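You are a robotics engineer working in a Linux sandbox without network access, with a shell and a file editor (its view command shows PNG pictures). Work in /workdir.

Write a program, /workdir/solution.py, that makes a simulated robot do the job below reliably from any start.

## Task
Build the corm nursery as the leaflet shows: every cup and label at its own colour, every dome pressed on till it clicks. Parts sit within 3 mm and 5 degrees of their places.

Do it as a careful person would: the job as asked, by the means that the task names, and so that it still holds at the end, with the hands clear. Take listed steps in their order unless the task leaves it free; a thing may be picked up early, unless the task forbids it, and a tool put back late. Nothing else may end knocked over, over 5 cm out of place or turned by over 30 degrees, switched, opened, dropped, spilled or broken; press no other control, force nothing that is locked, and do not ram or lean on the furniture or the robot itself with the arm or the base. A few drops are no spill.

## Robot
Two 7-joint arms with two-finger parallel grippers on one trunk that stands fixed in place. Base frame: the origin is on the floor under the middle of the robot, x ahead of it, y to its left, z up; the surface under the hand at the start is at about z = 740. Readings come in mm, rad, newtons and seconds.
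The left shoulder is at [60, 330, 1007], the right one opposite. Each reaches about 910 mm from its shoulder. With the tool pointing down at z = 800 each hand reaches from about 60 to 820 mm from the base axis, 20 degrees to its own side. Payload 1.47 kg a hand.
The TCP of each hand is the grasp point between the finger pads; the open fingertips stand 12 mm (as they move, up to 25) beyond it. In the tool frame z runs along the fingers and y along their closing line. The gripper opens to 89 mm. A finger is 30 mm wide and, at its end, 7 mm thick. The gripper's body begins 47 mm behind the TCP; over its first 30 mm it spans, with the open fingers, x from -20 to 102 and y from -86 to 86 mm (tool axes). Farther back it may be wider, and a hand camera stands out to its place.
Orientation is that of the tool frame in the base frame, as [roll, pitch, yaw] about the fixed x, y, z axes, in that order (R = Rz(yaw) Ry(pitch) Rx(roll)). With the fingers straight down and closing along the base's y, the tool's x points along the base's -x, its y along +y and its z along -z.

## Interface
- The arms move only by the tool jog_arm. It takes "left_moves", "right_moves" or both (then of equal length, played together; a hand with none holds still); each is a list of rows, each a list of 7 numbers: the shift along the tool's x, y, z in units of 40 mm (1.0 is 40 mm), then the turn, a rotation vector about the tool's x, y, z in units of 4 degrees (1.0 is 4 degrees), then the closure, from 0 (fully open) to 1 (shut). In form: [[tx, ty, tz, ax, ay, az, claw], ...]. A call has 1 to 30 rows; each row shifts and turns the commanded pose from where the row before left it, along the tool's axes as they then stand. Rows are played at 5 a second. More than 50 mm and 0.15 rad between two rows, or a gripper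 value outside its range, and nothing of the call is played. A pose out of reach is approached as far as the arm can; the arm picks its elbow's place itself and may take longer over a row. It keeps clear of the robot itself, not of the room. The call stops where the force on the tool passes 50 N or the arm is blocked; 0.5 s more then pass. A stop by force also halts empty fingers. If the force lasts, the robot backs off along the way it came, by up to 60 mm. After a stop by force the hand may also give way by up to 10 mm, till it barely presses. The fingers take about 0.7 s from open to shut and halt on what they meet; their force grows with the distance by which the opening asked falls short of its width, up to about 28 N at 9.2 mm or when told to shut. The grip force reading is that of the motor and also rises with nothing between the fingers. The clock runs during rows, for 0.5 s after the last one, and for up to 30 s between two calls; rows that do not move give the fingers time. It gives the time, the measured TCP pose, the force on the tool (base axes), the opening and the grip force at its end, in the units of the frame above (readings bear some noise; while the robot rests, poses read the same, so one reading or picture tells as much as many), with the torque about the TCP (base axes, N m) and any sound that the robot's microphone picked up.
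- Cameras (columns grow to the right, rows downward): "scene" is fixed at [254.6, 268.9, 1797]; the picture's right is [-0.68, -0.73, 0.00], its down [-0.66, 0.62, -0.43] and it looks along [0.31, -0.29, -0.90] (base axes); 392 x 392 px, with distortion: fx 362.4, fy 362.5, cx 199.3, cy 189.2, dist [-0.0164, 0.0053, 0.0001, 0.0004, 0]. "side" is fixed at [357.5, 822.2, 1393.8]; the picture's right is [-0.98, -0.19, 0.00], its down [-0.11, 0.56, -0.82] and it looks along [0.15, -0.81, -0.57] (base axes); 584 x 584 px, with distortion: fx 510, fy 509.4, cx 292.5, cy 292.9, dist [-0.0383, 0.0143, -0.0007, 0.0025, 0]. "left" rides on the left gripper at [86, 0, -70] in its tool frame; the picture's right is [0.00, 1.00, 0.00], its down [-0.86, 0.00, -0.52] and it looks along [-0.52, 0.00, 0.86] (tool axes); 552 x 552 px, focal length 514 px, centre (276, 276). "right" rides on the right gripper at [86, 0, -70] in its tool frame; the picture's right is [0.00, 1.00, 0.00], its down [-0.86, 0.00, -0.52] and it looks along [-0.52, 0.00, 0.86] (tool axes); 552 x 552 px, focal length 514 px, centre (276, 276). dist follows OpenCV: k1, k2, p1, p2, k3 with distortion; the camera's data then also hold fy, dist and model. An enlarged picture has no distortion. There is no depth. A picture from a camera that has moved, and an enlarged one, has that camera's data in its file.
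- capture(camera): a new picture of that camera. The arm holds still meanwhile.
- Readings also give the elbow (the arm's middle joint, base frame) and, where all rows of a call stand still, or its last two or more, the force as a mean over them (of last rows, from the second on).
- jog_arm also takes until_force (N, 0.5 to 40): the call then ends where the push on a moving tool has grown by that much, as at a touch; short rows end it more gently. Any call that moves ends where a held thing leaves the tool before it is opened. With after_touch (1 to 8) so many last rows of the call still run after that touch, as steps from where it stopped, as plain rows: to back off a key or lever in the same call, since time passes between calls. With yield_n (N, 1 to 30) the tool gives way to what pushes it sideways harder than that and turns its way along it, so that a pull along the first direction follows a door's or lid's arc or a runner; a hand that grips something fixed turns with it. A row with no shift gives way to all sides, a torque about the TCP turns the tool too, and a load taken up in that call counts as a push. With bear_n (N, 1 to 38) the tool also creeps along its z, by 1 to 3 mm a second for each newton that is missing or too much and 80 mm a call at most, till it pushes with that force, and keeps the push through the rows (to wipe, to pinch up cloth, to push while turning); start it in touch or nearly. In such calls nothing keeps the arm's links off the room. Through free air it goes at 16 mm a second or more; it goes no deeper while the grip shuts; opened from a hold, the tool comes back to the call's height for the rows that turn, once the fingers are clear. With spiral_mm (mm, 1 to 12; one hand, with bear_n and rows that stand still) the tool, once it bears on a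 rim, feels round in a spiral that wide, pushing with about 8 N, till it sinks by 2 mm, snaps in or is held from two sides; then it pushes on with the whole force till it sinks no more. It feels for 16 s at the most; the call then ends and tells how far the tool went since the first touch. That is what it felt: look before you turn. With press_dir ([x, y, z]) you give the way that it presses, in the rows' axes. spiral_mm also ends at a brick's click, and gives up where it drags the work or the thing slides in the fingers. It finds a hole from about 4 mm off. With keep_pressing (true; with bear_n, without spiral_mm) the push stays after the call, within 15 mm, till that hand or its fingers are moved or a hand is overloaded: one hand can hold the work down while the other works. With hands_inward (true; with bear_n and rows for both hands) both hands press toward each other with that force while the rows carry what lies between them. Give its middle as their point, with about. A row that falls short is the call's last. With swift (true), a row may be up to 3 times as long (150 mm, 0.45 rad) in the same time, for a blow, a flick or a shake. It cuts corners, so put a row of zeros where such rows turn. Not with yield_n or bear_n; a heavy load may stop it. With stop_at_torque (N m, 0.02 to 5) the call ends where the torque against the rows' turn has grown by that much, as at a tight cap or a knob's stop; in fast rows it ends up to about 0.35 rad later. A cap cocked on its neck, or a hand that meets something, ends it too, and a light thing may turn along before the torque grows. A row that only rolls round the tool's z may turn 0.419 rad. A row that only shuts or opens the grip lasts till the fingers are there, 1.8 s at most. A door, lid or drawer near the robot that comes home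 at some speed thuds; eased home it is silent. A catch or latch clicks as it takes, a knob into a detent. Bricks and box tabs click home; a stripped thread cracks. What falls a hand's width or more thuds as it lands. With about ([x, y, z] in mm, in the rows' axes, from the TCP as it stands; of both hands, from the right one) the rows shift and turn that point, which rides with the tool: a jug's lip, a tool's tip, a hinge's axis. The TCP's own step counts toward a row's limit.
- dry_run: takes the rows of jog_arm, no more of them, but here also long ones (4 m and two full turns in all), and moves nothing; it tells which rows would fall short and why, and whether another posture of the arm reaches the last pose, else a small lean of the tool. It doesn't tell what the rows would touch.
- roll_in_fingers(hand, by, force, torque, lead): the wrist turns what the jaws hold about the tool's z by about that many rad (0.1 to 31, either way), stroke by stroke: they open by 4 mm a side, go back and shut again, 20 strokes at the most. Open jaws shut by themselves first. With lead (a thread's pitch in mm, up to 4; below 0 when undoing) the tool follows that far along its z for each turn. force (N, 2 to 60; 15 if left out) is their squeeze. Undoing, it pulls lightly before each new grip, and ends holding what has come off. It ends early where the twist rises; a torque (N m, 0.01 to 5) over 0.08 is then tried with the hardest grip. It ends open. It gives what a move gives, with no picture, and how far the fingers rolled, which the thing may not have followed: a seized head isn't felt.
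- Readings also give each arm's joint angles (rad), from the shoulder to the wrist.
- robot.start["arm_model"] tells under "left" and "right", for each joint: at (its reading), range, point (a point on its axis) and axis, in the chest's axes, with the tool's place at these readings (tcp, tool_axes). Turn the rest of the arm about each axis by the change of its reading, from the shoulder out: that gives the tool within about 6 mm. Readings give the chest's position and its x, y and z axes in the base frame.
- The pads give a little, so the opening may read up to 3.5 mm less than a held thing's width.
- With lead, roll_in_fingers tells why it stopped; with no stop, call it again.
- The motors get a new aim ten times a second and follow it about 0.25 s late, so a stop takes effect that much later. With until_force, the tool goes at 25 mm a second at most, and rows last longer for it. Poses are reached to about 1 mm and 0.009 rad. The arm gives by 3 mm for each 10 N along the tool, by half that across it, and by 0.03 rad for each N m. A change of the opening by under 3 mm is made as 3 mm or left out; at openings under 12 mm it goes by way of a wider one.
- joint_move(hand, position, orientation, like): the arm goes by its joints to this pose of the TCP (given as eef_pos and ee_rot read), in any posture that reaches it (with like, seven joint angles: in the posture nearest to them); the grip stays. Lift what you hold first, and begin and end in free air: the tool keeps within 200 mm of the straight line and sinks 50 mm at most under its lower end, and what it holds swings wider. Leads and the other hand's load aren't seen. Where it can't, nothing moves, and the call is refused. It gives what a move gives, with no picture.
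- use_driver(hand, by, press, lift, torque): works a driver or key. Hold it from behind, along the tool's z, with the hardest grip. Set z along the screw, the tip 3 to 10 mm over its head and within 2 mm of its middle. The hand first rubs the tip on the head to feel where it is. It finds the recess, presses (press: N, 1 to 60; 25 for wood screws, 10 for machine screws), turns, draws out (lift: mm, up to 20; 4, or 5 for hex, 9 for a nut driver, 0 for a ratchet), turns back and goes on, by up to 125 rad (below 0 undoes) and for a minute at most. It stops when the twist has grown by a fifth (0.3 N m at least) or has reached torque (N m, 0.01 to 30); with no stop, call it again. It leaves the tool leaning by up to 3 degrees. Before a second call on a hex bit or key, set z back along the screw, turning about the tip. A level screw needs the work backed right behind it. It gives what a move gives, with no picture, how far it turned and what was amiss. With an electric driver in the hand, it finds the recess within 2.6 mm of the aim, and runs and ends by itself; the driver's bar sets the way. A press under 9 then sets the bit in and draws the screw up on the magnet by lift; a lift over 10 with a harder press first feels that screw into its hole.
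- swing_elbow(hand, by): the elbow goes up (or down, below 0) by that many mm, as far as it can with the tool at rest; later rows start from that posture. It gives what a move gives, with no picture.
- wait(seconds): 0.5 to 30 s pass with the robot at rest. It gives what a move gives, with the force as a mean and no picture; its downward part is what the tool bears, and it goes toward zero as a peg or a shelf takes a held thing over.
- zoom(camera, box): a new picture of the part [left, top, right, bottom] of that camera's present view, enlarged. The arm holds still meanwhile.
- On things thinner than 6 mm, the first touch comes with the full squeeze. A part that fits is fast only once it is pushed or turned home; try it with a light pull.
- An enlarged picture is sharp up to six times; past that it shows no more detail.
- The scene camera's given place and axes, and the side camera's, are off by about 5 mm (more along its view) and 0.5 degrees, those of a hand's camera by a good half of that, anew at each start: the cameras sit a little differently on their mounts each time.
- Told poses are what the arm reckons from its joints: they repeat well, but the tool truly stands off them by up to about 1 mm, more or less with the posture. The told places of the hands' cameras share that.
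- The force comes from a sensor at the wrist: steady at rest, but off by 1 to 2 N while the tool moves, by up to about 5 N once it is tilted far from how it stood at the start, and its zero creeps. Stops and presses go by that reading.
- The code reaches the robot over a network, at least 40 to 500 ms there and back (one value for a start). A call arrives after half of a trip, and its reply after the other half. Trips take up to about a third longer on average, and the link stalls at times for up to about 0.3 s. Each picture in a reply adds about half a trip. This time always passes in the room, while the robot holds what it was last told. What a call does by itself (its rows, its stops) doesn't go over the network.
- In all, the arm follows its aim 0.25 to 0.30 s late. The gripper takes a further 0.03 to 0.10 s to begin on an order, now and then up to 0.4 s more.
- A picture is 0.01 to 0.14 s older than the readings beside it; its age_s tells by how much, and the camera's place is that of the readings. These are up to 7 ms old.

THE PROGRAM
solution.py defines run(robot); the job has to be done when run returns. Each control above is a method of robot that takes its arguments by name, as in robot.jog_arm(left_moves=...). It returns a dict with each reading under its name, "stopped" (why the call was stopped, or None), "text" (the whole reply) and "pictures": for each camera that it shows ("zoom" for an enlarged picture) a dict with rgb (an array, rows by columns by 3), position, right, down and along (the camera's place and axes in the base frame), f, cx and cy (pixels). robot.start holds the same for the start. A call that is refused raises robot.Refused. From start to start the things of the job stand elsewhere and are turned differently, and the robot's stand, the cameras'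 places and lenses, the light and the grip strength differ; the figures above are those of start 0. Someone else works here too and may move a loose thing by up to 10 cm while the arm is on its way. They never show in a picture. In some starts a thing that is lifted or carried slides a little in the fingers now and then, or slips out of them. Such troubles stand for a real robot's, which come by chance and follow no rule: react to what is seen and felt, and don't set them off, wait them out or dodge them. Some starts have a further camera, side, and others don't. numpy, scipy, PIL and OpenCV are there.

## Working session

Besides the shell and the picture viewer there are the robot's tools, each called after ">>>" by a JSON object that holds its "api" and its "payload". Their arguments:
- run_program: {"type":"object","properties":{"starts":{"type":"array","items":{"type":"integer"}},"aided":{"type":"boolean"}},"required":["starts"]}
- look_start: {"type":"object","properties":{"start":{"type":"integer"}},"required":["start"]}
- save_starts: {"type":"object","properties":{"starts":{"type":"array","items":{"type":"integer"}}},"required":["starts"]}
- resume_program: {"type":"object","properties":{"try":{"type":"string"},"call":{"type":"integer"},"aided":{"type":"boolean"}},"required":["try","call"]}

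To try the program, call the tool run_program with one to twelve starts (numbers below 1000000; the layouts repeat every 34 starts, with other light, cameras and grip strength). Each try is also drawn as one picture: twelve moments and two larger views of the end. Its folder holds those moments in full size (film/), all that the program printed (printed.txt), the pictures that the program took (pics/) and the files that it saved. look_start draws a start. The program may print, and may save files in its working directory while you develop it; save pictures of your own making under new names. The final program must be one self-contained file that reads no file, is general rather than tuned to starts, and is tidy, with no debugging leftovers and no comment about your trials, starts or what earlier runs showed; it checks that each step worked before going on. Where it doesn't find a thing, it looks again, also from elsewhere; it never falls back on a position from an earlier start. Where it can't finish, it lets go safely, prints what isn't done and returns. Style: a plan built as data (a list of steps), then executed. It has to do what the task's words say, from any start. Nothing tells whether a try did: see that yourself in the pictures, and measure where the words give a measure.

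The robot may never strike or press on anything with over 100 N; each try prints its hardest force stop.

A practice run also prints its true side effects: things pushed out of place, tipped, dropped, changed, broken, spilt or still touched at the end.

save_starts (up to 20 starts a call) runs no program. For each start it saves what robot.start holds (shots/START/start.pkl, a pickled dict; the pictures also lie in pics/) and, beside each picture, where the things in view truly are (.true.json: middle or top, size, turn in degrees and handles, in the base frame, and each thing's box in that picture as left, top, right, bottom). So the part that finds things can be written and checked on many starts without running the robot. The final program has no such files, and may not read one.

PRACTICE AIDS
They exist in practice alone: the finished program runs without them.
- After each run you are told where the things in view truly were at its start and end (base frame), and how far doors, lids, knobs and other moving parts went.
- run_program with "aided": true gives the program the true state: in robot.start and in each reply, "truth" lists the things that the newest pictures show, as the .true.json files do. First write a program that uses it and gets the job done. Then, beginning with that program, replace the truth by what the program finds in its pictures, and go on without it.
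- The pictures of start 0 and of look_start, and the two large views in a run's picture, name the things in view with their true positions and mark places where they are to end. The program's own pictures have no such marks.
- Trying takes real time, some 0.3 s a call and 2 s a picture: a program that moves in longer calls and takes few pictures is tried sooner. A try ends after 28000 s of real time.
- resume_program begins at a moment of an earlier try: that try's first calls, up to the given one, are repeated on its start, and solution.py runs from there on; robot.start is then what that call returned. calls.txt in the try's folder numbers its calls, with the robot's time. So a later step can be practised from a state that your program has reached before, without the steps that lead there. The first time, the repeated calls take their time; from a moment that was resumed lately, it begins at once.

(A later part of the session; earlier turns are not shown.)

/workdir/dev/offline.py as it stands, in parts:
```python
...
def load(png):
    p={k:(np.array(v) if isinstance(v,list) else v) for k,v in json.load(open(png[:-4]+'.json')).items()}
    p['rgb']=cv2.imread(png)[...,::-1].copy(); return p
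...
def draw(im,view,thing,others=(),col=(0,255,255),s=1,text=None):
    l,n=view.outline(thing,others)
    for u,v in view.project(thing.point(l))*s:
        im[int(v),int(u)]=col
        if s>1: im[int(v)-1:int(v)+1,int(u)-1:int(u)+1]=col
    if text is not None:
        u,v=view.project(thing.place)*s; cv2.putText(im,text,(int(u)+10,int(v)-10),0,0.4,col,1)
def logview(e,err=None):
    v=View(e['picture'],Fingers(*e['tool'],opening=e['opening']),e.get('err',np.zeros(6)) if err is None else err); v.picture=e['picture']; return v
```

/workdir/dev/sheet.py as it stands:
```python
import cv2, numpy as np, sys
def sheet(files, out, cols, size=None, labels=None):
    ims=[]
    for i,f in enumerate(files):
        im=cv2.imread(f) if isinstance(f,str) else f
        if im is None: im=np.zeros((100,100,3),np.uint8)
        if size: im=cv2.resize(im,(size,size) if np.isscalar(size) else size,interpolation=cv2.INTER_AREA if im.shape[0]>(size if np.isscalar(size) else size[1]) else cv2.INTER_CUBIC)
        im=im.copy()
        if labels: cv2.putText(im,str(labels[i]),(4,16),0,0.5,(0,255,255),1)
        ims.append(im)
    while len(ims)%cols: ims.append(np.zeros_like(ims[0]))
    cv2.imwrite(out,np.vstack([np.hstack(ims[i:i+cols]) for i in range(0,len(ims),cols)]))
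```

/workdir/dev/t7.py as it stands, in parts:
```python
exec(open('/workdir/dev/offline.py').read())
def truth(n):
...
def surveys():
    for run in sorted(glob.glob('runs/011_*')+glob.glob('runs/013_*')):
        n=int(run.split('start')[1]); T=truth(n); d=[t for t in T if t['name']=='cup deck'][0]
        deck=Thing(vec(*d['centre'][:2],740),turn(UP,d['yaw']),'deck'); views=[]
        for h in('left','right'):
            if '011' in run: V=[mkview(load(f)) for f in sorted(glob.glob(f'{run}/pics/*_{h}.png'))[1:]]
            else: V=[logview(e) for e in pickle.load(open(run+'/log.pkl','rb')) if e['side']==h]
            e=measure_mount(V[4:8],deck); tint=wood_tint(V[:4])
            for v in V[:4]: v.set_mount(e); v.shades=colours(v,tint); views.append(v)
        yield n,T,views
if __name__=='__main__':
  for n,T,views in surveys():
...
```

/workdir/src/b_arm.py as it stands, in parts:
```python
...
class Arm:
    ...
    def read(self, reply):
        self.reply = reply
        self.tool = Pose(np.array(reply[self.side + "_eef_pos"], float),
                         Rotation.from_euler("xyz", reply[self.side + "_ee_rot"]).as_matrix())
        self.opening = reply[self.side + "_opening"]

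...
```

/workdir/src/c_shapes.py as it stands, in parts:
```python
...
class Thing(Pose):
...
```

```bash
cd /workdir; cat > dev/show.py <<'EOF'
exec(open('/workdir/dev/offline.py').read())
def loadrun(run):
    d=glob.glob(f'/workdir/runs/{run}*')[-1]; LOG,FITS=pickle.load(open(d+'/log.pkl','rb'))
    for e in LOG: e['picture']['rgb']=cv2.imdecode(e['picture']['rgb'],1)
    return LOG,FITS
def overlay(LOG,FITS,n,s=1,plain=False):
    v=logview(LOG[n]); im=cv2.resize(v.picture['rgb'][...,::-1],None,fx=s,fy=s,interpolation=cv2.INTER_CUBIC).copy()
    if im.mean()<90: im=np.clip(255*(im/255.)**0.75,0,255).astype(np.uint8)
    for k,kind,p,a,oth,p0,a0 in FITS:
        if k==n and not plain:
            try: draw(im,v,Thing(p,a,kind),[Thing(op,oa,ok) for ok,op,oa in oth],s=s)
            except Exception as e: print(e)
    cv2.putText(im,f'{n} {LOG[n]["stage"]}',(4,16),0,0.5,(0,255,255),1)
    return im
if __name__=='__main__' and len(sys.argv)>2:
    LOG,FITS=loadrun(sys.argv[1]); ns=[int(x) for x in sys.argv[2].split(',')]
    cols=int(sys.argv[3]) if len(sys.argv)>3 else 3
    sheet([overlay(LOG,FITS,n,plain=len(sys.argv)>4) for n in ns],'/workdir/tmp/a.png',cols)
EOF
cut -c1-330 runs/014_start8/dbg.txt | sed -n '18,200p' | head -130
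```

```text
  look 15 left (628.3 50.4 894.5 yaw -26.6 lean 55.1)
[array([ 1.22,  0.32,  0.01, -0.24, -0.01, -0.06]), array([ 0.72,  0.62, -2.24, -0.21,  0.08, -0.36])]
take_stock 
base 550,1 0.69; stand 453,412 0.90; deck 723,0 0.92; cupp 593,215 0.86; cupw 352,106 0.83; cupw 529,312 0.82; cupp 396,231 0.82; cupw 693,184 0.79; cupp 704,321 0.77; leg 645,-290 0.75; dome 417,-197 0.73; leg 501,-379 0.72; dome 356,-110 0.71; leg 781,-272 0.71; leg 752,-370 0.70; dome 500,-246 0.64; dome 645,-209 0.53; dome 7
choose_way ['leg 1']
  right cost 2.0 (501.2 -379.3 740.0 yaw 0.0 lean 0.0) tilt 20 yaws 0 0
pick 
  look 16 right (495.0 -378.9 826.3 yaw -0.1 lean 19.8)
    fit v16 leg (501.4 -378.9 740.0 yaw -0.0 lean 0.0) d [ 0.17 -0.17 -0.  ] r [ 0.  0. -0.] m 0.91
    t105 3r {} (495.9 -378.4 826.6 yaw -0.1 lean 19.9) off [-0.04  0.53  0.11] F [0.3, -0.1, 0.2] op 33.6 []
    t108 9r {'until_force': 5.0} (495.6 -378.2 781.6 yaw -0.1 lean 19.9) off [-0.33  0.52 -0.06] F [0.1, 0.1, -0.2] op 33.6 []
    t110 3r {} (495.2 -378.4 781.3 yaw -0.1 lean 19.9) off [-0.73  0.32 -0.36] F [0.7, 0.3, 0.0] op 16.0 []
put ['leg 1']
  look 17 right (576.4 -120.7 814.7 yaw -0.1 lean 19.8)
    fit v17 leg (582.5 -120.5 772.9 yaw -0.0 lean 0.2) d [-0.23 -0.26  0.45] r [-0.02  0.29 -0.  ] m 0.85
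    fit v17 base (549.9 0.0 740.0 yaw 90.1 lean 0.0) d [ 0.35 -0.24  0.  ] r [-0. -0. -0.] m 0.89
    fit v17 peg (603.7 -120.6 746.0 yaw 90.1 lean 0.0) d [ 0.12 -0.09  0.  ] r [-0.  0.  0.] m 0.92
    t115 3r {} (597.4 -120.4 814.6 yaw -0.2 lean 19.6) off [-0.35  0.39 -0.45] F [0.2, 0.3, -0.2] op 16.0 []
    t116 2r {'until_force': 5.0} (597.7 -120.5 808.1 yaw -0.2 lean 19.7) off [0.09 0.14 0.45] F [0.2, 0.2, -0.1] op 16.0 []
    t118 3r {} (598.4 -121.2 807.8 yaw -0.2 lean 19.6) off [ 0.63 -0.23 -0.03] F [0.8, 0.5, -0.3] op 16.0 []
    t120 11r {'until_force': 4.0} (598.1 -121.0 798.7 yaw -0.2 lean 19.6) off [ 0.08  0.06 12.88] F [0.1, 0.7, -0.1] op 16.0 ["stopped in row 7 (right hand): the force on the tool changed by as much as was asked; the commanded pose now lies on the row's line, as far along as the tool got"]
    t122 8r {'bear_n': 10} (598.1 -121.0 787.4 yaw -0.3 lean 19.9) off [  0.    0.  -11.3] F [-5.4, -2.0, 10.5] op 16.0 []
    t125 3r {} (598.0 -121.0 787.5 yaw -0.3 lean 19.9) off [-0.1  0.   0.1] F [0.3, 0.3, 0.1] op 24.3 []
    t127 4r {} (597.6 -121.0 822.4 yaw -0.3 lean 19.9) off [-0.5   0.   -6.11] F [0.4, 0.4, -0.1] op 24.3 []
    t128 5r {} (599.3 -120.2 829.0 yaw 0.2 lean 20.0) off [ 0.62 -0.02 -3.61] F [0.5, 0.4, -0.3] op 89.0 []
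  look 18 right (599.3 -120.2 829.0 yaw 0.2 lean 20.0)
    fit v18 leg (603.0 -121.0 746.2 yaw 90.1 lean 0.1) d [-0.68 -0.4   0.16] r [-0.03  0.08  0.  ] m 0.91
choose_way ['leg 2']
  right cost 2.0 (751.8 -370.0 740.0 yaw 0.0 lean 0.0) tilt 20 yaws 0 0
pick 
    t133 13r {} (746.0 -370.2 824.5 yaw 0.2 lean 20.0) off [-0.29 -0.17 -2.11] F [0.6, 0.5, -0.3] op 89.0 []
  look 19 right (746.0 -370.2 824.5 yaw 0.2 lean 20.0)
    fit v19 leg (751.6 -369.6 740.0 yaw 0.0 lean 0.0) d [-0.12 -0.12 -0.  ] r [ 0. -0.  0.] m 0.93
    t135 3r {} (746.1 -370.3 824.6 yaw -0.3 lean 20.0) off [-0.07 -0.68 -1.17] F [0.6, 0.1, -0.2] op 33.6 []
    t138 9r {'until_force': 5.0} (746.1 -369.7 780.3 yaw -0.3 lean 20.0) off [-0.04  0.19 -0.85] F [0.5, 0.2, -0.1] op 33.6 []
    t140 3r {} (745.9 -369.8 780.3 yaw -0.3 lean 20.0) off [-0.24  0.09 -0.85] F [0.5, 0.3, 0.1] op 16.0 []
put ['leg 2']
  look 20 right (468.4 -120.1 813.3 yaw -0.3 lean 20.0)
    fit v20 leg (474.1 -120.0 772.3 yaw -0.1 lean 0.2) d [-0.28 -0.18  0.69] r [-0.15  0.17 -0.  ] m 0.81
    fit v20 base (549.8 -0.7 740.0 yaw 90.1 lean 0.0) d [ 0.24 -0.57 -0.  ] r [ 0. -0. -0.] m 0.76
    fit v20 peg (495.4 -121.0 746.0 yaw 90.1 lean 0.0) d [-0.06 -0.17  0.  ] r [-0.  0. -0.] m 0.80
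    t146 3r {} (489.7 -120.6 813.2 yaw -0.3 lean 20.0) off [-0.15  0.66 -0.7 ] F [0.6, 0.1, -0.3] op 16.0 []
    t147 2r {'until_force': 5.0} (489.5 -121.2 806.1 yaw -0.3 lean 20.0) off [-0.29 -0.2  -0.67] F [0.2, 0.2, -0.2] op 16.0 []
    t148 3r {} (489.6 -121.0 806.4 yaw -0.3 lean 20.0) off [-0.47  0.3  -0.65] F [0.5, 0.4, -0.2] op 16.0 []
    t152 11r {'until_force': 4.0} (489.8 -121.0 786.4 yaw -0.3 lean 20.0) off [-0.08  0.18  1.61] F [0.3, 0.2, 0.3] op 16.0 ["stopped in row 11 (right hand): the force on the tool changed by as much as was asked; the commanded pose now lies on the row's line, as far along as the tool got"]
    t154 8r {'bear_n': 10} (489.9 -120.8 786.3 yaw -0.3 lean 20.1) off [ 0.1  0.2 -0.1] F [-3.8, -2.3, 10.2] op 16.0 []
    t156 3r {} (489.7 -120.7 786.3 yaw -0.3 lean 20.0) off [-0.2  0.1  0. ] F [0.4, 0.8, -0.4] op 24.3 []
    t158 4r {} (489.5 -121.4 824.0 yaw -0.3 lean 20.0) off [-0.4  -0.6  -4.55] F [0.5, 0.1, 0.1] op 25.0 []
    t160 5r {} (490.5 -121.1 829.3 yaw -0.2 lean 20.0) off [ 0.28 -0.42 -3.31] F [0.3, 0.2, -0.2] op 88.3 []
  look 21 right (490.5 -121.1 829.3 yaw -0.2 lean 20.0)
    fit v21 leg (495.6 -121.2 745.9 yaw 90.1 lean 0.0) d [ 0.18 -0.13 -0.1 ] r [ 0.03 -0.04  0.  ] m 0.93
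choose_way ['leg 3']
  right cost 2.1 (645.0 -290.4 740.0 yaw -0.0 lean 0.0) tilt 20 yaws 0 0
pick 
    t164 11r {} (639.4 -290.5 824.5 yaw -0.2 lean 20.0) off [-0.17 -0.14 -2.11] F [0.4, 0.1, -0.1] op 88.3 []
  look 22 right (639.4 -290.5 824.5 yaw -0.2 lean 20.0)
    fit v22 leg (644.6 -290.3 740.0 yaw 0.0 lean 0.0) d [ 0.09  0.06 -0.  ] r [-0.  0.  0.] m 0.96
    t166 3r {} (639.5 -290.5 824.6 yaw -0.2 lean 20.0) off [ 0.37 -0.19 -1.17] F [0.3, 0.0, 0.0] op 34.6 []
    t169 9r {'until_force': 5.0} (638.7 -290.5 780.6 yaw -0.2 lean 20.0) off [-0.58 -0.12 -0.55] F [0.4, 0.3, 0.1] op 34.6 []
    t171 3r {} (638.6 -290.5 780.7 yaw -0.2 lean 20.0) off [-0.68 -0.12 -0.45] F [0.3, 0.5, 0.1] op 16.0 []
put ['leg 3']
  look 23 right (576.6 121.0 814.4 yaw -0.3 lean 19.9)
    fit v23 leg (582.2 121.3 773.1 yaw -0.0 lean 0.1) d [-0.5  -0.27  0.47] r [-0.06  0.06 -0.  ] m 0.78
    fit v23 base (549.7 0.3 740.0 yaw 90.1 lean 0.0) d [-0.13  0.24  0.  ] r [ 0.  0. -0.] m 0.84
    fit v23 peg (603.4 120.9 746.0 yaw 90.1 lean 0.0) d [0.23 0.06 0.  ] r [-0. -0. -0.] m 0.75
    t178 3r {} (598.3 120.4 813.6 yaw -0.3 lean 20.0) off [ 0.56 -0.3  -0.99] F [0.5, 0.4, 0.1] op 16.0 []
    t179 2r {'until_force': 5.0} (598.1 120.4 807.1 yaw -0.3 lean 20.0) off [ 0.14 -0.18  0.18] F [0.2, -0.1, 0.1] op 16.0 []
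    t180 3r {} (597.7 121.5 806.9 yaw -0.3 lean 19.9) off [ 0.18  0.62 -0.42] F [0.4, 0.1, 0.0] op 16.0 []
    t182 11r {'until_force': 4.0} (597.9 121.3 798.3 yaw -0.3 lean 19.9) off [ 0.31  0.17 13.15] F [0.2, -0.1, -0.1] op 16.0 ["stopped in row 7 (right hand): the force on the tool changed by as much as was asked; the commanded pose now lies on the row's line, as far along as the tool got"]
    t185 8r {'bear_n': 10} (598.6 121.7 797.9 yaw -0.3 lean 20.1) off [ 0.7  0.4 -0.4] F [-3.7, -4.0, 10.1] op 16.0 []
    t187 8r {'bear_n': 10} (598.1 121.8 786.6 yaw -0.4 lean 20.2) off [ -0.5   0.1 -11.3] F [-5.0, -4.8, 10.3] op 16.0 []
    t190 3r {} (597.9 121.8 786.7 yaw -0.4 lean 20.2) off [-0.2  0.   0.1] F [0.4, 0.3, 0.0] op 24.3 []
    t191 4r {} (597.7 121.2 821.5 yaw -0.4 lean 20.0) off [-0.4  -0.6  -7.04] F [0.3, 0.1, -0.3] op 24.3 []
    t193 5r {} (597.7 120.9 828.1 yaw -0.3 lean 20.0) off [-0.05 -0.17 -4.51] F [0.1, -0.2, -0.2] op 89.0 []
  look 24 right (597.7 120.9 828.1 yaw -0.3 lean 20.0)
    fit v24 leg (603.4 121.8 745.6 yaw 90.1 lean 0.3) d [ 0.04  0.84 -0.39] r [ 0.26 -0.23  0.  ] m 0.78
choose_way ['leg 4']
  right cost 2.1 (781.0 -272.2 740.0 yaw 0.0 lean 0.0) tilt 20 yaws 0 20
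pick 
    t198 18r {} (773.8 -273.3 823.6 yaw -0.3 lean 20.0) off [-1.69 -1.14 -3.01] F [0.5, 0.2, -0.2] op 89.0 []
  look 25 right (773.8 -273.3 823.6 yaw -0.3 lean 20.0)
    fit v25 leg (781.0 -271.3 740.0 yaw -0.0 lean 0.0) d [ 0.02 -0.21 -0.  ] r [-0.  0. -0.] m 0.91
    t200 3r {} (773.9 -271.7 823.7 yaw -0.1 lean 20.0) off [-1.6  -0.39 -1.71] F [0.5, 0.2, 0.0] op 33.6 []
    t203 9r {'until_force': 5.0} (774.2 -272.2 779.2 yaw -0.1 lean 20.0) off [-0.66 -0.74 -1.73] F [0.1, 0.3, 0.0] op 33.6 []
    t204 3r {} (774.3 -272.2 779.4 yaw -0.1 lean 20.0) off [-0.56 -0.74 -1.53] F [0.4, 0.1, -0.4] op 16.0 []
put ['leg 4']
  look 26 right (469.4 111.8 813.4 yaw 20.0 lean 19.9)
    fit v26 leg (475.4 114.2 773.4 yaw 20.1 lean 0.0) d [-0.33 -0.21  0.52] r [-0.02  0.13 -0.  ] m 0.80
    fit v26 base (549.7 0.8 740.0 yaw 90.1 lean 0.0) d [ 0.23 -0.06  0.  ] r [ 0. -0. -0.] m 0.95
    fit v26 peg (495.3 121.7 746.0 yaw 90.1 lean 0.0) d [ 0.13 -0.14  0.  ] r [-0. -0.  0.] m 0.90
    t212 3r {} (489.4 119.0 812.5 yaw 20.0 lean 19.9) off [ 0.09 -0.28 -1.03] F [0.4, 0.2, -0.5] op 16.0 []
    t213 2r {'until_force': 5.0} (489.4 119.0 805.8 yaw 20.0 lean 19.9) off [ 0.05 -0.17  0.19] F [-0.1, 0.2, -0.1] op 16.0 []
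    t215 3r {} (489.3 118.9 805.9 yaw 20.0 lean 19.9) off [ 0.04 -0.55 -0.12] F [-0.2, 0.1, -0.2] op 16.0 []
    t218 11r {'until_force': 4.0} (489.4 119.2 785.5 yaw 20.0 lean 19.9) off [ 0.12 -0.03  1.53] F [0.2, 0.3, 0.3] op 16.0 ["stopped in row 11 (right hand): the force on the tool changed by as much as was asked; the commanded pose now lies on the row's line, as far along as the tool got"]
    t220 8r {'bear_n': 10} (489.5 119.4 785.5 yaw 20.0 lean 20.0) off [0.1 0.2 0. ] F [-3.3, -4.0, 9.4] op 16.0 []
    t222 3r {} (489.6 119.2 785.5 yaw 20.0 lean 19.9) off [ 0.1 -0.2  0. ] F [1.0, -0.3, -0.1] op 23.7 []
    t224 4r {} (489.1 119.7 822.1 yaw 20.1 lean 19.9) off [-0.4   0.3  -6.45] F [0.3, 0.1, -0.4] op 23.7 []
    t226 5r {} (490.5 119.4 828.6 yaw 20.1 lean 19.9) off [ 0.25  0.43 -4.01] F [0.1, 0.2, -0.4] op 89.0 []
  look 27 right (490.5 119.4 828.6 yaw 20.1 lean 19.9)
    fit v27 leg (495.5 122.4 745.5 yaw 90.1 lean 0.4) d [ 0.2   0.76 -0.52] r [ 0.36 -0.18 -0.  ] m 0.82
choose_way ['deck']
  left cost 0.7 (723.1 0.2 740.0 yaw -89.9 lean 0.0) tilt 8 yaws 0 0
pick 
    t233 28r {} (479.0 -600.5 1147.3 yaw -20.1 lean 0.1) off [-1.  -0.5 -2.7] F [-0.1, 0.2, -0.4] op 89.0 []
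    t239 27r {} (721.9 17.0 818.0 yaw 0.3 lean 7.8) off [ 1.07  1.81 -1.84] F [-0.1, 0.1, -0.5] op 89.0 []
  look 28 left (721.9 17.0 818.0 yaw 0.3 lean 7.8)
    fit v28 deck (722.3 0.1 740.0 yaw -89.9 lean 0.0) d [-0.11 -0.1  -0.  ] r [-0.   -0.   -0.04] m 0.95
    t241 3r {} (720.7 16.5 818.4 yaw 0.3 lean 7.8) off [ 0.64  1.41 -0.7 ] F [0.2, 0.1, -0.5] op 38.1 []
    t244 9r {'until_force': 5.0} (720.6 16.0 773.9 yaw 0.3 lean 7.8) off [ 0.28  0.34 -0.65] F [0.0, 0.3, -0.8] op 38.1 []
    t246 3r {} (720.8 16.1 774.1 yaw 0.4 lean 7.8) off [ 0.48  0.44 -0.45] F [-0.2, 0.5, 0.0] op 19.8 []
put ['deck']
  look 29 left (526.1 -14.5 834.4 yaw 0.3 lean 7.8)
    fit v29 deck (527.6 -29.4 800.1 yaw -89.9 lean 0.1) d [ 0.04 -0.05  0.21] r [ 0.05  0.06 -0.16] m 0.95
    t252 2r {'until_force': 5.0} (548.2 15.6 825.9 yaw 0.3 lean 7.8) off [ 0.03  0.05 -0.14] F [-0.1, 0.2, -1.4] op 19.8 []
    t254 3r {} (548.4 15.7 826.3 yaw 0.3 lean 7.8) off [0.6  0.01 0.01] F [0.0, 0.3, -1.6] op 19.8 []
    t256 9r {'until_force': 4.0} (547.8 15.4 811.1 yaw 0.3 lean 7.9) off [-0.24 -0.29  1.8 ] F [0.1, 0.2, -0.1] op 19.8 ["stopped in row 9 (left hand): the force on the tool changed by as much as was asked; the commanded pose now lies on the row's line, as far along as the tool got"]
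    t259 8r {'bear_n': 10} (547.9 15.3 811.1 yaw 0.3 lean 7.9) off [ 0.1 -0.1  0. ] F [-2.6, 1.6, 9.1] op 19.8 []
    t261 3r {} (547.9 15.3 811.2 yaw 0.3 lean 7.9) off [0.  0.  0.1] F [-0.1, 0.3, -0.5] op 28.5 []
    t262 4r {} (547.4 15.7 839.1 yaw 0.3 lean 7.9) off [-0.5   0.4  -6.44] F [-0.3, 0.1, -0.6] op 28.5 []
    t264 5r {} (547.0 -13.8 852.8 yaw 0.1 lean 8.0) off [-0.22  0.5  -4.04] F [0.0, 0.1, -0.6] op 89.0 []
  look 30 left (547.0 -13.8 852.8 yaw 0.1 lean 8.0)
    fit v30 deck (550.1 0.5 777.1 yaw -89.8 lean 0.3) d [ 0.63 -0.25  0.08] r [ 0.03 -0.27  0.13] m 0.89
choose_way ['white cup 1']
  left cost -0.1 (529.2 311.9 740.0 yaw -0.0 lean 0.0) tilt 0 yaws 0 -60
pick 
  look 31 left (528.1 311.1 836.1 yaw 0.3 lean 0.1)
    fit v31 cup (528.5 311.8 740.0 yaw -0.0 lean 0.0) d [ 0.34 -0.16 -0.  ] r [-0.  0. -0.] m 0.85
    t271 3r {} (528.1 311.1 836.1 yaw 0.3 lean 0.1) off [-0.39 -0.67 -0.61] F [-0.2, 0.3, -0.3] op 67.8 []
    t274 9r {'until_force': 5.0} (528.0 311.9 790.9 yaw 0.3 lean 0.1) off [-0.33  0.4  -0.98] F [-0.1, 0.3, 0.0] op 67.8 []
    t276 3r {} (528.0 311.8 791.1 yaw 0.3 lean 0.1) off [-0.33  0.3  -0.78] F [-0.2, 0.2, 0.0] op 49.3 []
```

```bash
cd /workdir; cut -c1-220 runs/014_start8/dbg.txt | sed -n '148,175p'; python3 dev/show.py 014 17,29,31,32,33,34
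```

```text
put ['white cup 1']
  look 32 left (502.5 69.4 864.4 yaw -59.8 lean 0.2)
    fit v32 cup (502.5 69.6 813.1 yaw -60.1 lean 0.4) d [-0.64 -0.05  0.2 ] r [-0.03 -0.39 -0.  ] m 0.76
    fit v32 deck (550.1 0.3 777.0 yaw -89.8 lean 0.0) d [ 0.15  0.15 -0.  ] r [-0.   -0.    0.13] m 0.97
    t282 3r {} (513.8 50.3 864.6 yaw -59.4 lean 0.1) off [ 0.06 -0.06 -0.85] F [-0.3, 0.3, -0.7] op 49.3 []
    t284 6r {'until_force': 5.0} (514.5 50.2 837.9 yaw -59.4 lean 0.1) off [ 0.74 -0.13 -0.06] F [-0.2, 0.3, -0.9] op 49.3 []
    t285 3r {} (514.5 50.2 837.8 yaw -59.4 lean 0.1) off [ 1.21 -0.25 -0.5 ] F [-0.1, 0.3, -0.6] op 49.3 []
    t289 18r {'until_force': 4.0} (513.7 50.2 804.4 yaw -59.4 lean 0.1) off [-0.07 -0.15  1.3 ] F [-0.7, 0.1, 0.7] op 49.3 []
    t292 8r {'bear_n': 6} (514.7 50.0 804.2 yaw -59.5 lean 0.2) off [ 0.93 -0.35  1.1 ] F [-1.4, 0.2, 4.8] op 49.3 []
    t294 3r {} (514.6 50.2 804.2 yaw -59.4 lean 0.1) off [-0.1  0.2  0. ] F [-0.2, 0.2, -0.4] op 57.9 []
    t295 4r {} (513.4 50.4 858.1 yaw -59.4 lean 0.1) off [-1.3   0.4  -3.18] F [-0.1, 0.3, -0.3] op 57.9 []
  look 33 left (513.1 50.8 859.6 yaw -59.9 lean 0.0)
    fit v33 cup (514.6 50.3 752.6 yaw -89.8 lean 0.5) d [ 0.68  0.04 -1.37] r [ 0.49  0.23 -0.  ] m 0.83
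choose_way ['white cup 2']
  right cost 0.3 (351.8 106.5 740.0 yaw -0.0 lean 0.0) tilt 0 yaws 10 50
pick 
    t304 24r {} (477.8 598.7 1151.0 yaw 20.2 lean 0.1) off [-2.2 -1.3  1. ] F [-0.3, 0.2, -0.4] op 89.0 []
    t310 28r {} (353.2 106.1 833.2 yaw 9.6 lean 0.4) off [ 1.39 -0.36 -3.92] F [-0.1, 0.0, -0.4] op 89.0 []
  look 34 right (353.2 106.1 833.2 yaw 9.6 lean 0.4)
    fit v34 cup (347.4 110.8 740.0 yaw -0.0 lean 0.0) d [-0.13  0.05  0.  ] r [0. 0. 0.] m 0.03
!! pick: the cup isn't where it was
Traceback (most recent call last):
  File "solution.py", line 1205, in run
    try: _run(robot)
         ~~~~^^^^^^^
  File "solution.py", line 1145, in run
    builder.fit(step)
    ~~~~~~~~~~~^^^^^^
```

View /workdir/tmp/a.png

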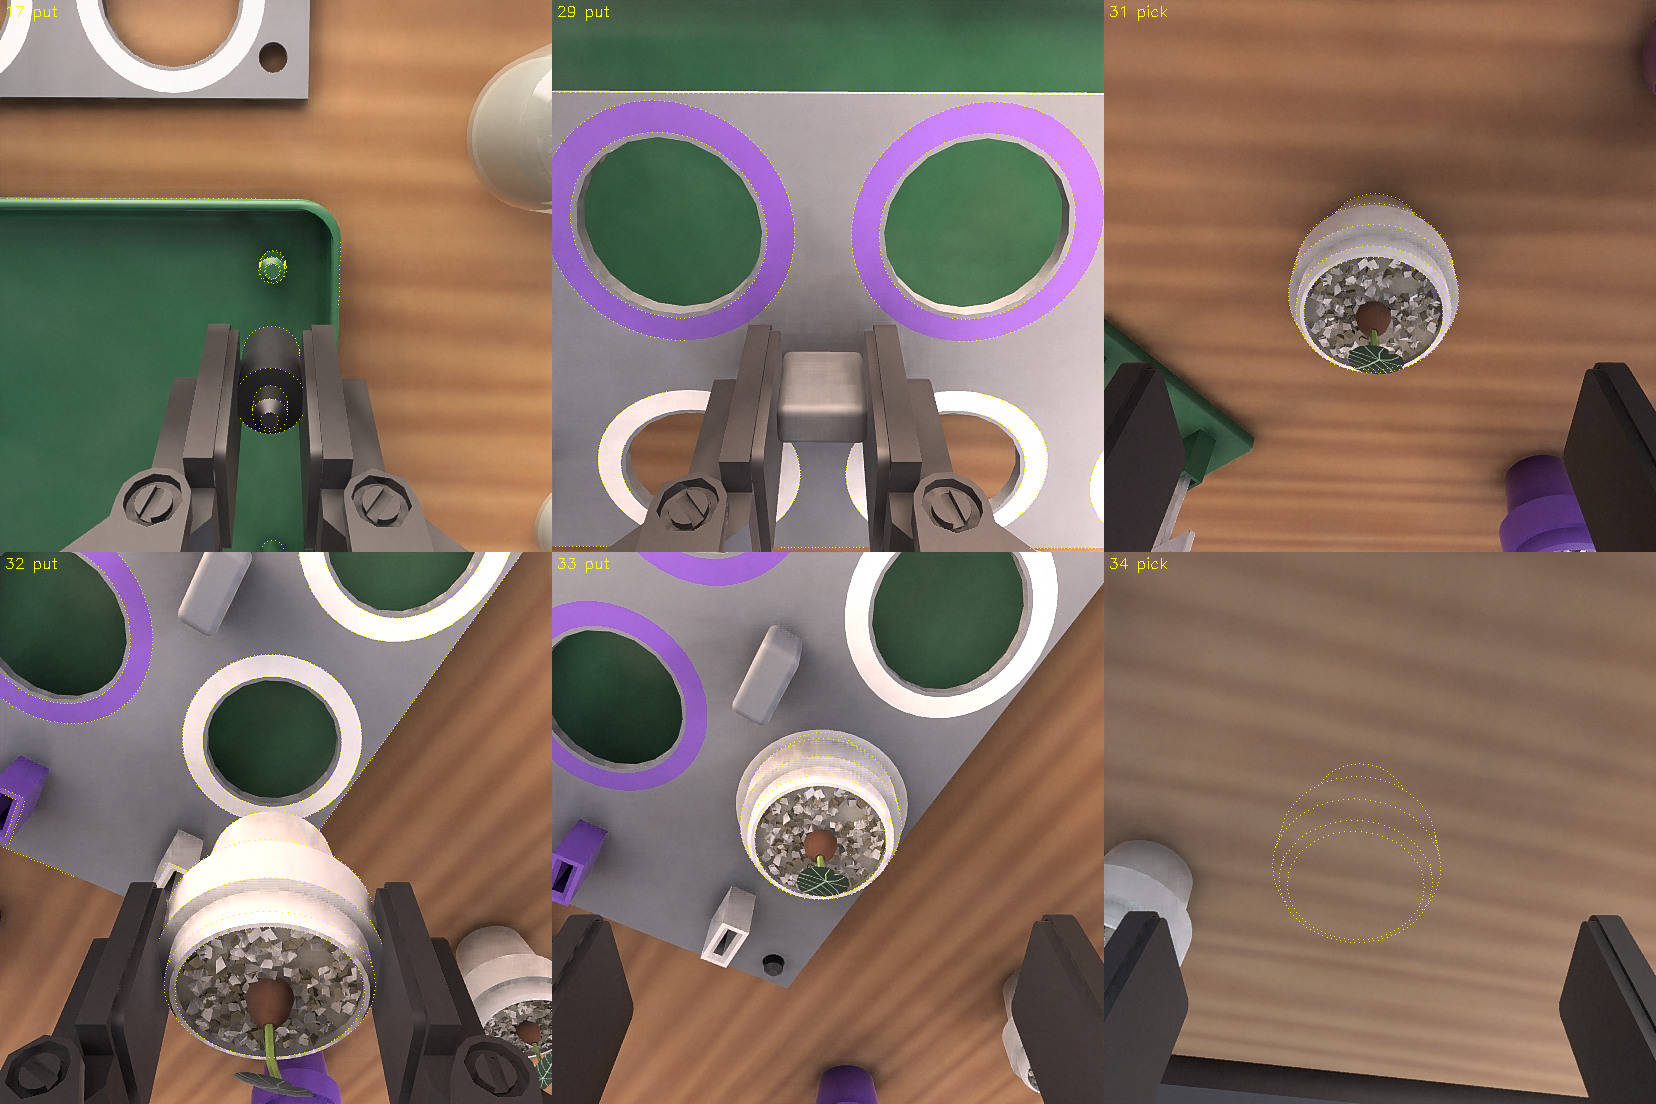

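```bash
cd /workdir && ls src dev && wc -l src/* && cat src/a_head.py src/b_arm.py
```

```text
dev:
build.sh
debug.py
edge0.py
grid.py
lib0.py
m1.py
m2.py
offline.py
reach.py
sheet.py
show.py
t1.py
t2.py
t3.py
t4.py
t5.py
t6.py
t7.py
t8.py
t9.py
t_survey.py

src:
a_head.py
b_arm.py
c_shapes.py
d_vision.py
e_find.py
f_room.py
g_job.py
   78 src/a_head.py
  141 src/b_arm.py
  154 src/c_shapes.py
  170 src/d_vision.py
  224 src/e_find.py
  112 src/f_room.py
  267 src/g_job.py
 1146 total
"""Builds the corm nursery: legs, deck, white cups, purple cups, domes, labels.

Lengths are in mm and angles in degrees. Places are in the robot's base frame.
"""
from collections import Counter
from dataclasses import dataclass, field, replace

import cv2
import numpy as np
from scipy.optimize import least_squares
from scipy.spatial.transform import Rotation

TABLE = 740.0
UP = np.array([0.0, 0.0, 1.0])


class Trouble(Exception):
    """A step didn't work; the text tells why."""


def vec(*values):
    return np.array(values, float)


def unit(v):
    return v / np.linalg.norm(v, axis=-1, keepdims=True)


def turn(axis, degrees):
    return Rotation.from_rotvec(np.radians(degrees) * np.asarray(axis, float)).as_matrix()


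def heading(v):
    return np.degrees(np.arctan2(v[1], v[0]))


def wrap(degrees, period=360.0):
    return (degrees + period / 2) % period - period / 2


def tool_axes(yaw, tilt):
    """Fingers down, the camera toward yaw, the tips swung toward the camera's side by tilt."""
    return turn(UP, yaw) @ turn((0, 1, 0), -tilt) @ np.diag([1.0, -1.0, -1.0])



@dataclass(eq=False)
class Pose:
    place: np.ndarray
    axes: np.ndarray = field(default_factory=lambda: np.eye(3))

    @property
    def yaw(self):
        return heading(self.axes[:, 0])

    @property
    def lean(self):
        return np.degrees(np.arccos(np.clip(self.axes[2, 2], -1, 1)))

    def point(self, local):
        return self.place + np.asarray(local, float) @ self.axes.T

    def local(self, points):
        return (points - self.place) @ self.axes

    def moved(self, shift):
        return replace(self, place=self.place + shift)

    def carry(self, other):
        """Other, given in this pose's frame, in the outer frame."""
        return replace(other, place=self.point(other.place), axes=self.axes @ other.axes)

    def relate(self, other):
        """Other, given in the outer frame, in this pose's frame."""
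        return replace(other, place=self.local(other.place), axes=self.axes.T @ other.axes)

    def inverse(self):
        return Pose(-self.place @ self.axes, self.axes.T)


# ---------------------------------------------------------------- the arms

FULL_OPENING = 89.0
CAMERA = Pose(vec(86, 0, -70), unit(np.array([[0, 1, 0], [-0.86, 0, -0.52], [-0.52, 0, 0.86]])).T)
ROW_SHIFT, ROW_TURN, MAX_ROWS = 32.0, 7.5, 28
WRIST_TWIST = 150.0


def tip_depth(opening):
    """How far the fingertips stand beyond the TCP."""
    swing = 35.5 - (FULL_OPENING - opening) / 2
    return np.sqrt(55.0 ** 2 - swing ** 2) - 30.0


def aimed_at(point, distance, yaw, tilt):
    """The tool's pose from which its camera has the point in the middle of the picture."""
    axes = tool_axes(yaw, tilt)
    return Pose(point - axes @ CAMERA.point((0, 0, distance)), axes)


class Arm:
    """One arm: aim is its commanded pose, tool the measured one, held its load in the tool's frame."""

    def __init__(self, robot, side):
        self.robot, self.side, self.sign = robot, side, 1 if side == "left" else -1
        model = robot.start["arm_model"][side]
        joints = np.array(model["point"], float)
        hand = np.array(model["tcp"], float) - joints[5]
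        along = np.array(model["tool_axes"][2], float)
        self.shoulder = joints[0] + np.array(robot.start["chest position"], float)
        self.stretch = np.linalg.norm(joints[3] - joints[1]) + np.linalg.norm(joints[5] - joints[3])
        self.wrist_back = abs(hand @ along)
        self.wrist_aside = np.linalg.norm(hand - (hand @ along) * along)
        self.rest = Pose(vec(480, self.sign * 600, 1150), tool_axes(self.sign * 20, 0))
        self.read(robot.start)
        self.aim, self.claw, self.held, self.mount_error = self.tool, 0.0, None, np.zeros(6)

    def read(self, reply):
        self.reply = reply
        self.tool = Pose(np.array(reply[self.side + "_eef_pos"], float),
                         Rotation.from_euler("xyz", reply[self.side + "_ee_rot"]).as_matrix())
        self.opening = reply[self.side + "_opening"]

    @property
    def load(self):
        """The held thing, where it is now."""
        return self.tool.carry(self.held)

    def bearing(self, place):
        return heading(place - self.shoulder)

    def twist(self, pose):
        """The camera's side, counted from the way the arm points; the wrist can't pass 180."""
        return wrap(pose.yaw - self.bearing(pose.place))

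    def spare_reach(self, pose):
        along = pose.axes[:, 2]
        flange = pose.place - self.wrist_back * along - self.shoulder
        outward = unit(flange * (1, 1, 0))
        wrist = flange - self.wrist_aside * unit(outward - (outward @ along) * along)
        span = np.linalg.norm(wrist)
        return min(self.stretch - span, span - 190.0, np.linalg.norm(wrist[:2]) - 90.0)

    def reaches(self, pose, spare=12.0):
        return abs(self.twist(pose)) <= WRIST_TWIST and self.spare_reach(pose) >= spare

    def within_reach(self, pose):
        """The pose, drawn toward the shoulder as far as need be."""
        outward = (pose.place - self.shoulder) * (1, 1, 0)
        for _ in range(60):
            if self.spare_reach(pose) >= 8.0 or np.linalg.norm(outward) < 450:
                break
            pose = pose.moved(-4.0 * unit(outward))
        return pose

    def path(self, start, goal, step=ROW_SHIFT):
        """Poses a row apart up to goal; the wrist turns the way in which it is free."""
        spin = self.twist(goal) - self.twist(start) + wrap(self.bearing(goal.place) - self.bearing(start.place))
        swing = Rotation.from_matrix(start.axes.T @ turn(UP, -spin) @ goal.axes).as_rotvec()
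        angle = abs(spin) + np.degrees(np.linalg.norm(swing))
        count = int(np.ceil(max(np.linalg.norm(goal.place - start.place) / step, angle / ROW_TURN, 1)))
        poses = [Pose(start.place + share * (goal.place - start.place),
                      turn(UP, share * spin) @ start.axes @ Rotation.from_rotvec(share * swing).as_matrix())
                 for share in np.arange(1, count + 1) / count]
        return [self.within_reach(pose) for pose in poses]

    def jog(self, poses, **options):
        """Plays the poses as rows of one call; tells whether the call was stopped."""
        rows = []
        for before, pose in zip([self.aim, *poses], poses):
            step = before.relate(pose)
            swing = np.degrees(Rotation.from_matrix(step.axes).as_rotvec())
            rows.append([*(step.place / 40.0).tolist(), *(swing / 4.0).tolist(), self.claw])
        self.read(self.robot.jog_arm(**{self.side + "_moves": rows}, **options))
        stopped = bool(self.reply["stopped"])
        self.aim = replace(poses[-1], place=self.tool.place) if stopped or "bear_n" in options else poses[-1]
        return stopped

    def move(self, *goals):
        """Goes through free air by way of the goals and comes to rest at the last."""
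        poses = [self.aim]
        for goal in goals:
            if np.linalg.norm(goal.place - poses[-1].place) > 0.01 or goal is goals[-1]:
                poses += self.path(poses[-1], goal)
        poses = poses[1:] + poses[-1:] * 2
        for part in np.array_split(np.arange(len(poses)), np.ceil(len(poses) / MAX_ROWS)):
            if self.jog([poses[i] for i in part]):
                self.aim = self.tool
                raise Trouble(f"the {self.side} arm was stopped: {self.reply['stopped']}")
        miss = self.aim.relate(self.tool)
        if np.linalg.norm(miss.place) > 8.0 or np.degrees(Rotation.from_matrix(miss.axes).magnitude()) > 3.0:
            self.aim = self.tool
            raise Trouble(f"the {self.side} arm fell short")
        self.aim = self.aim.moved(0.4 * (self.tool.place - self.aim.place))

    def take_posture(self, pose):
        """Goes by the joints to a pose in free air, with the elbow up."""
        bearing, twist = -self.sign * np.radians([self.bearing(pose.place), self.twist(pose)])
        like = [bearing, 0.3, 0, 1.5, 0, 1.2, twist]
        self.read(self.robot.joint_move(
            hand=self.side, position=pose.place.tolist(), like=[float(v) for v in like],
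            orientation=Rotation.from_matrix(pose.axes).as_euler("xyz").tolist()))
        self.aim = self.tool

    def lower(self, distance, step, force):
        """Goes straight down, step by step; tells whether it met something on the way."""
        poses = self.path(self.aim, self.aim.moved(-UP * distance), step)
        return any(self.jog(poses[i:i + MAX_ROWS], until_force=force) for i in range(0, len(poses), MAX_ROWS))

    def press(self, force, rows, **options):
        self.jog([self.aim] * rows, bear_n=force, press_dir=(-UP @ self.aim.axes).tolist(), **options)

    def set_opening(self, opening):
        self.claw = float(np.clip(1 - opening / FULL_OPENING, 0, 1))
        self.jog([self.aim] * 3)

    def look(self):
        picture = self.robot.capture(camera=self.side)["pictures"][self.side]
        return View(picture, Fingers(self.tool.place, self.tool.axes, opening=self.opening), self.mount_error)
```

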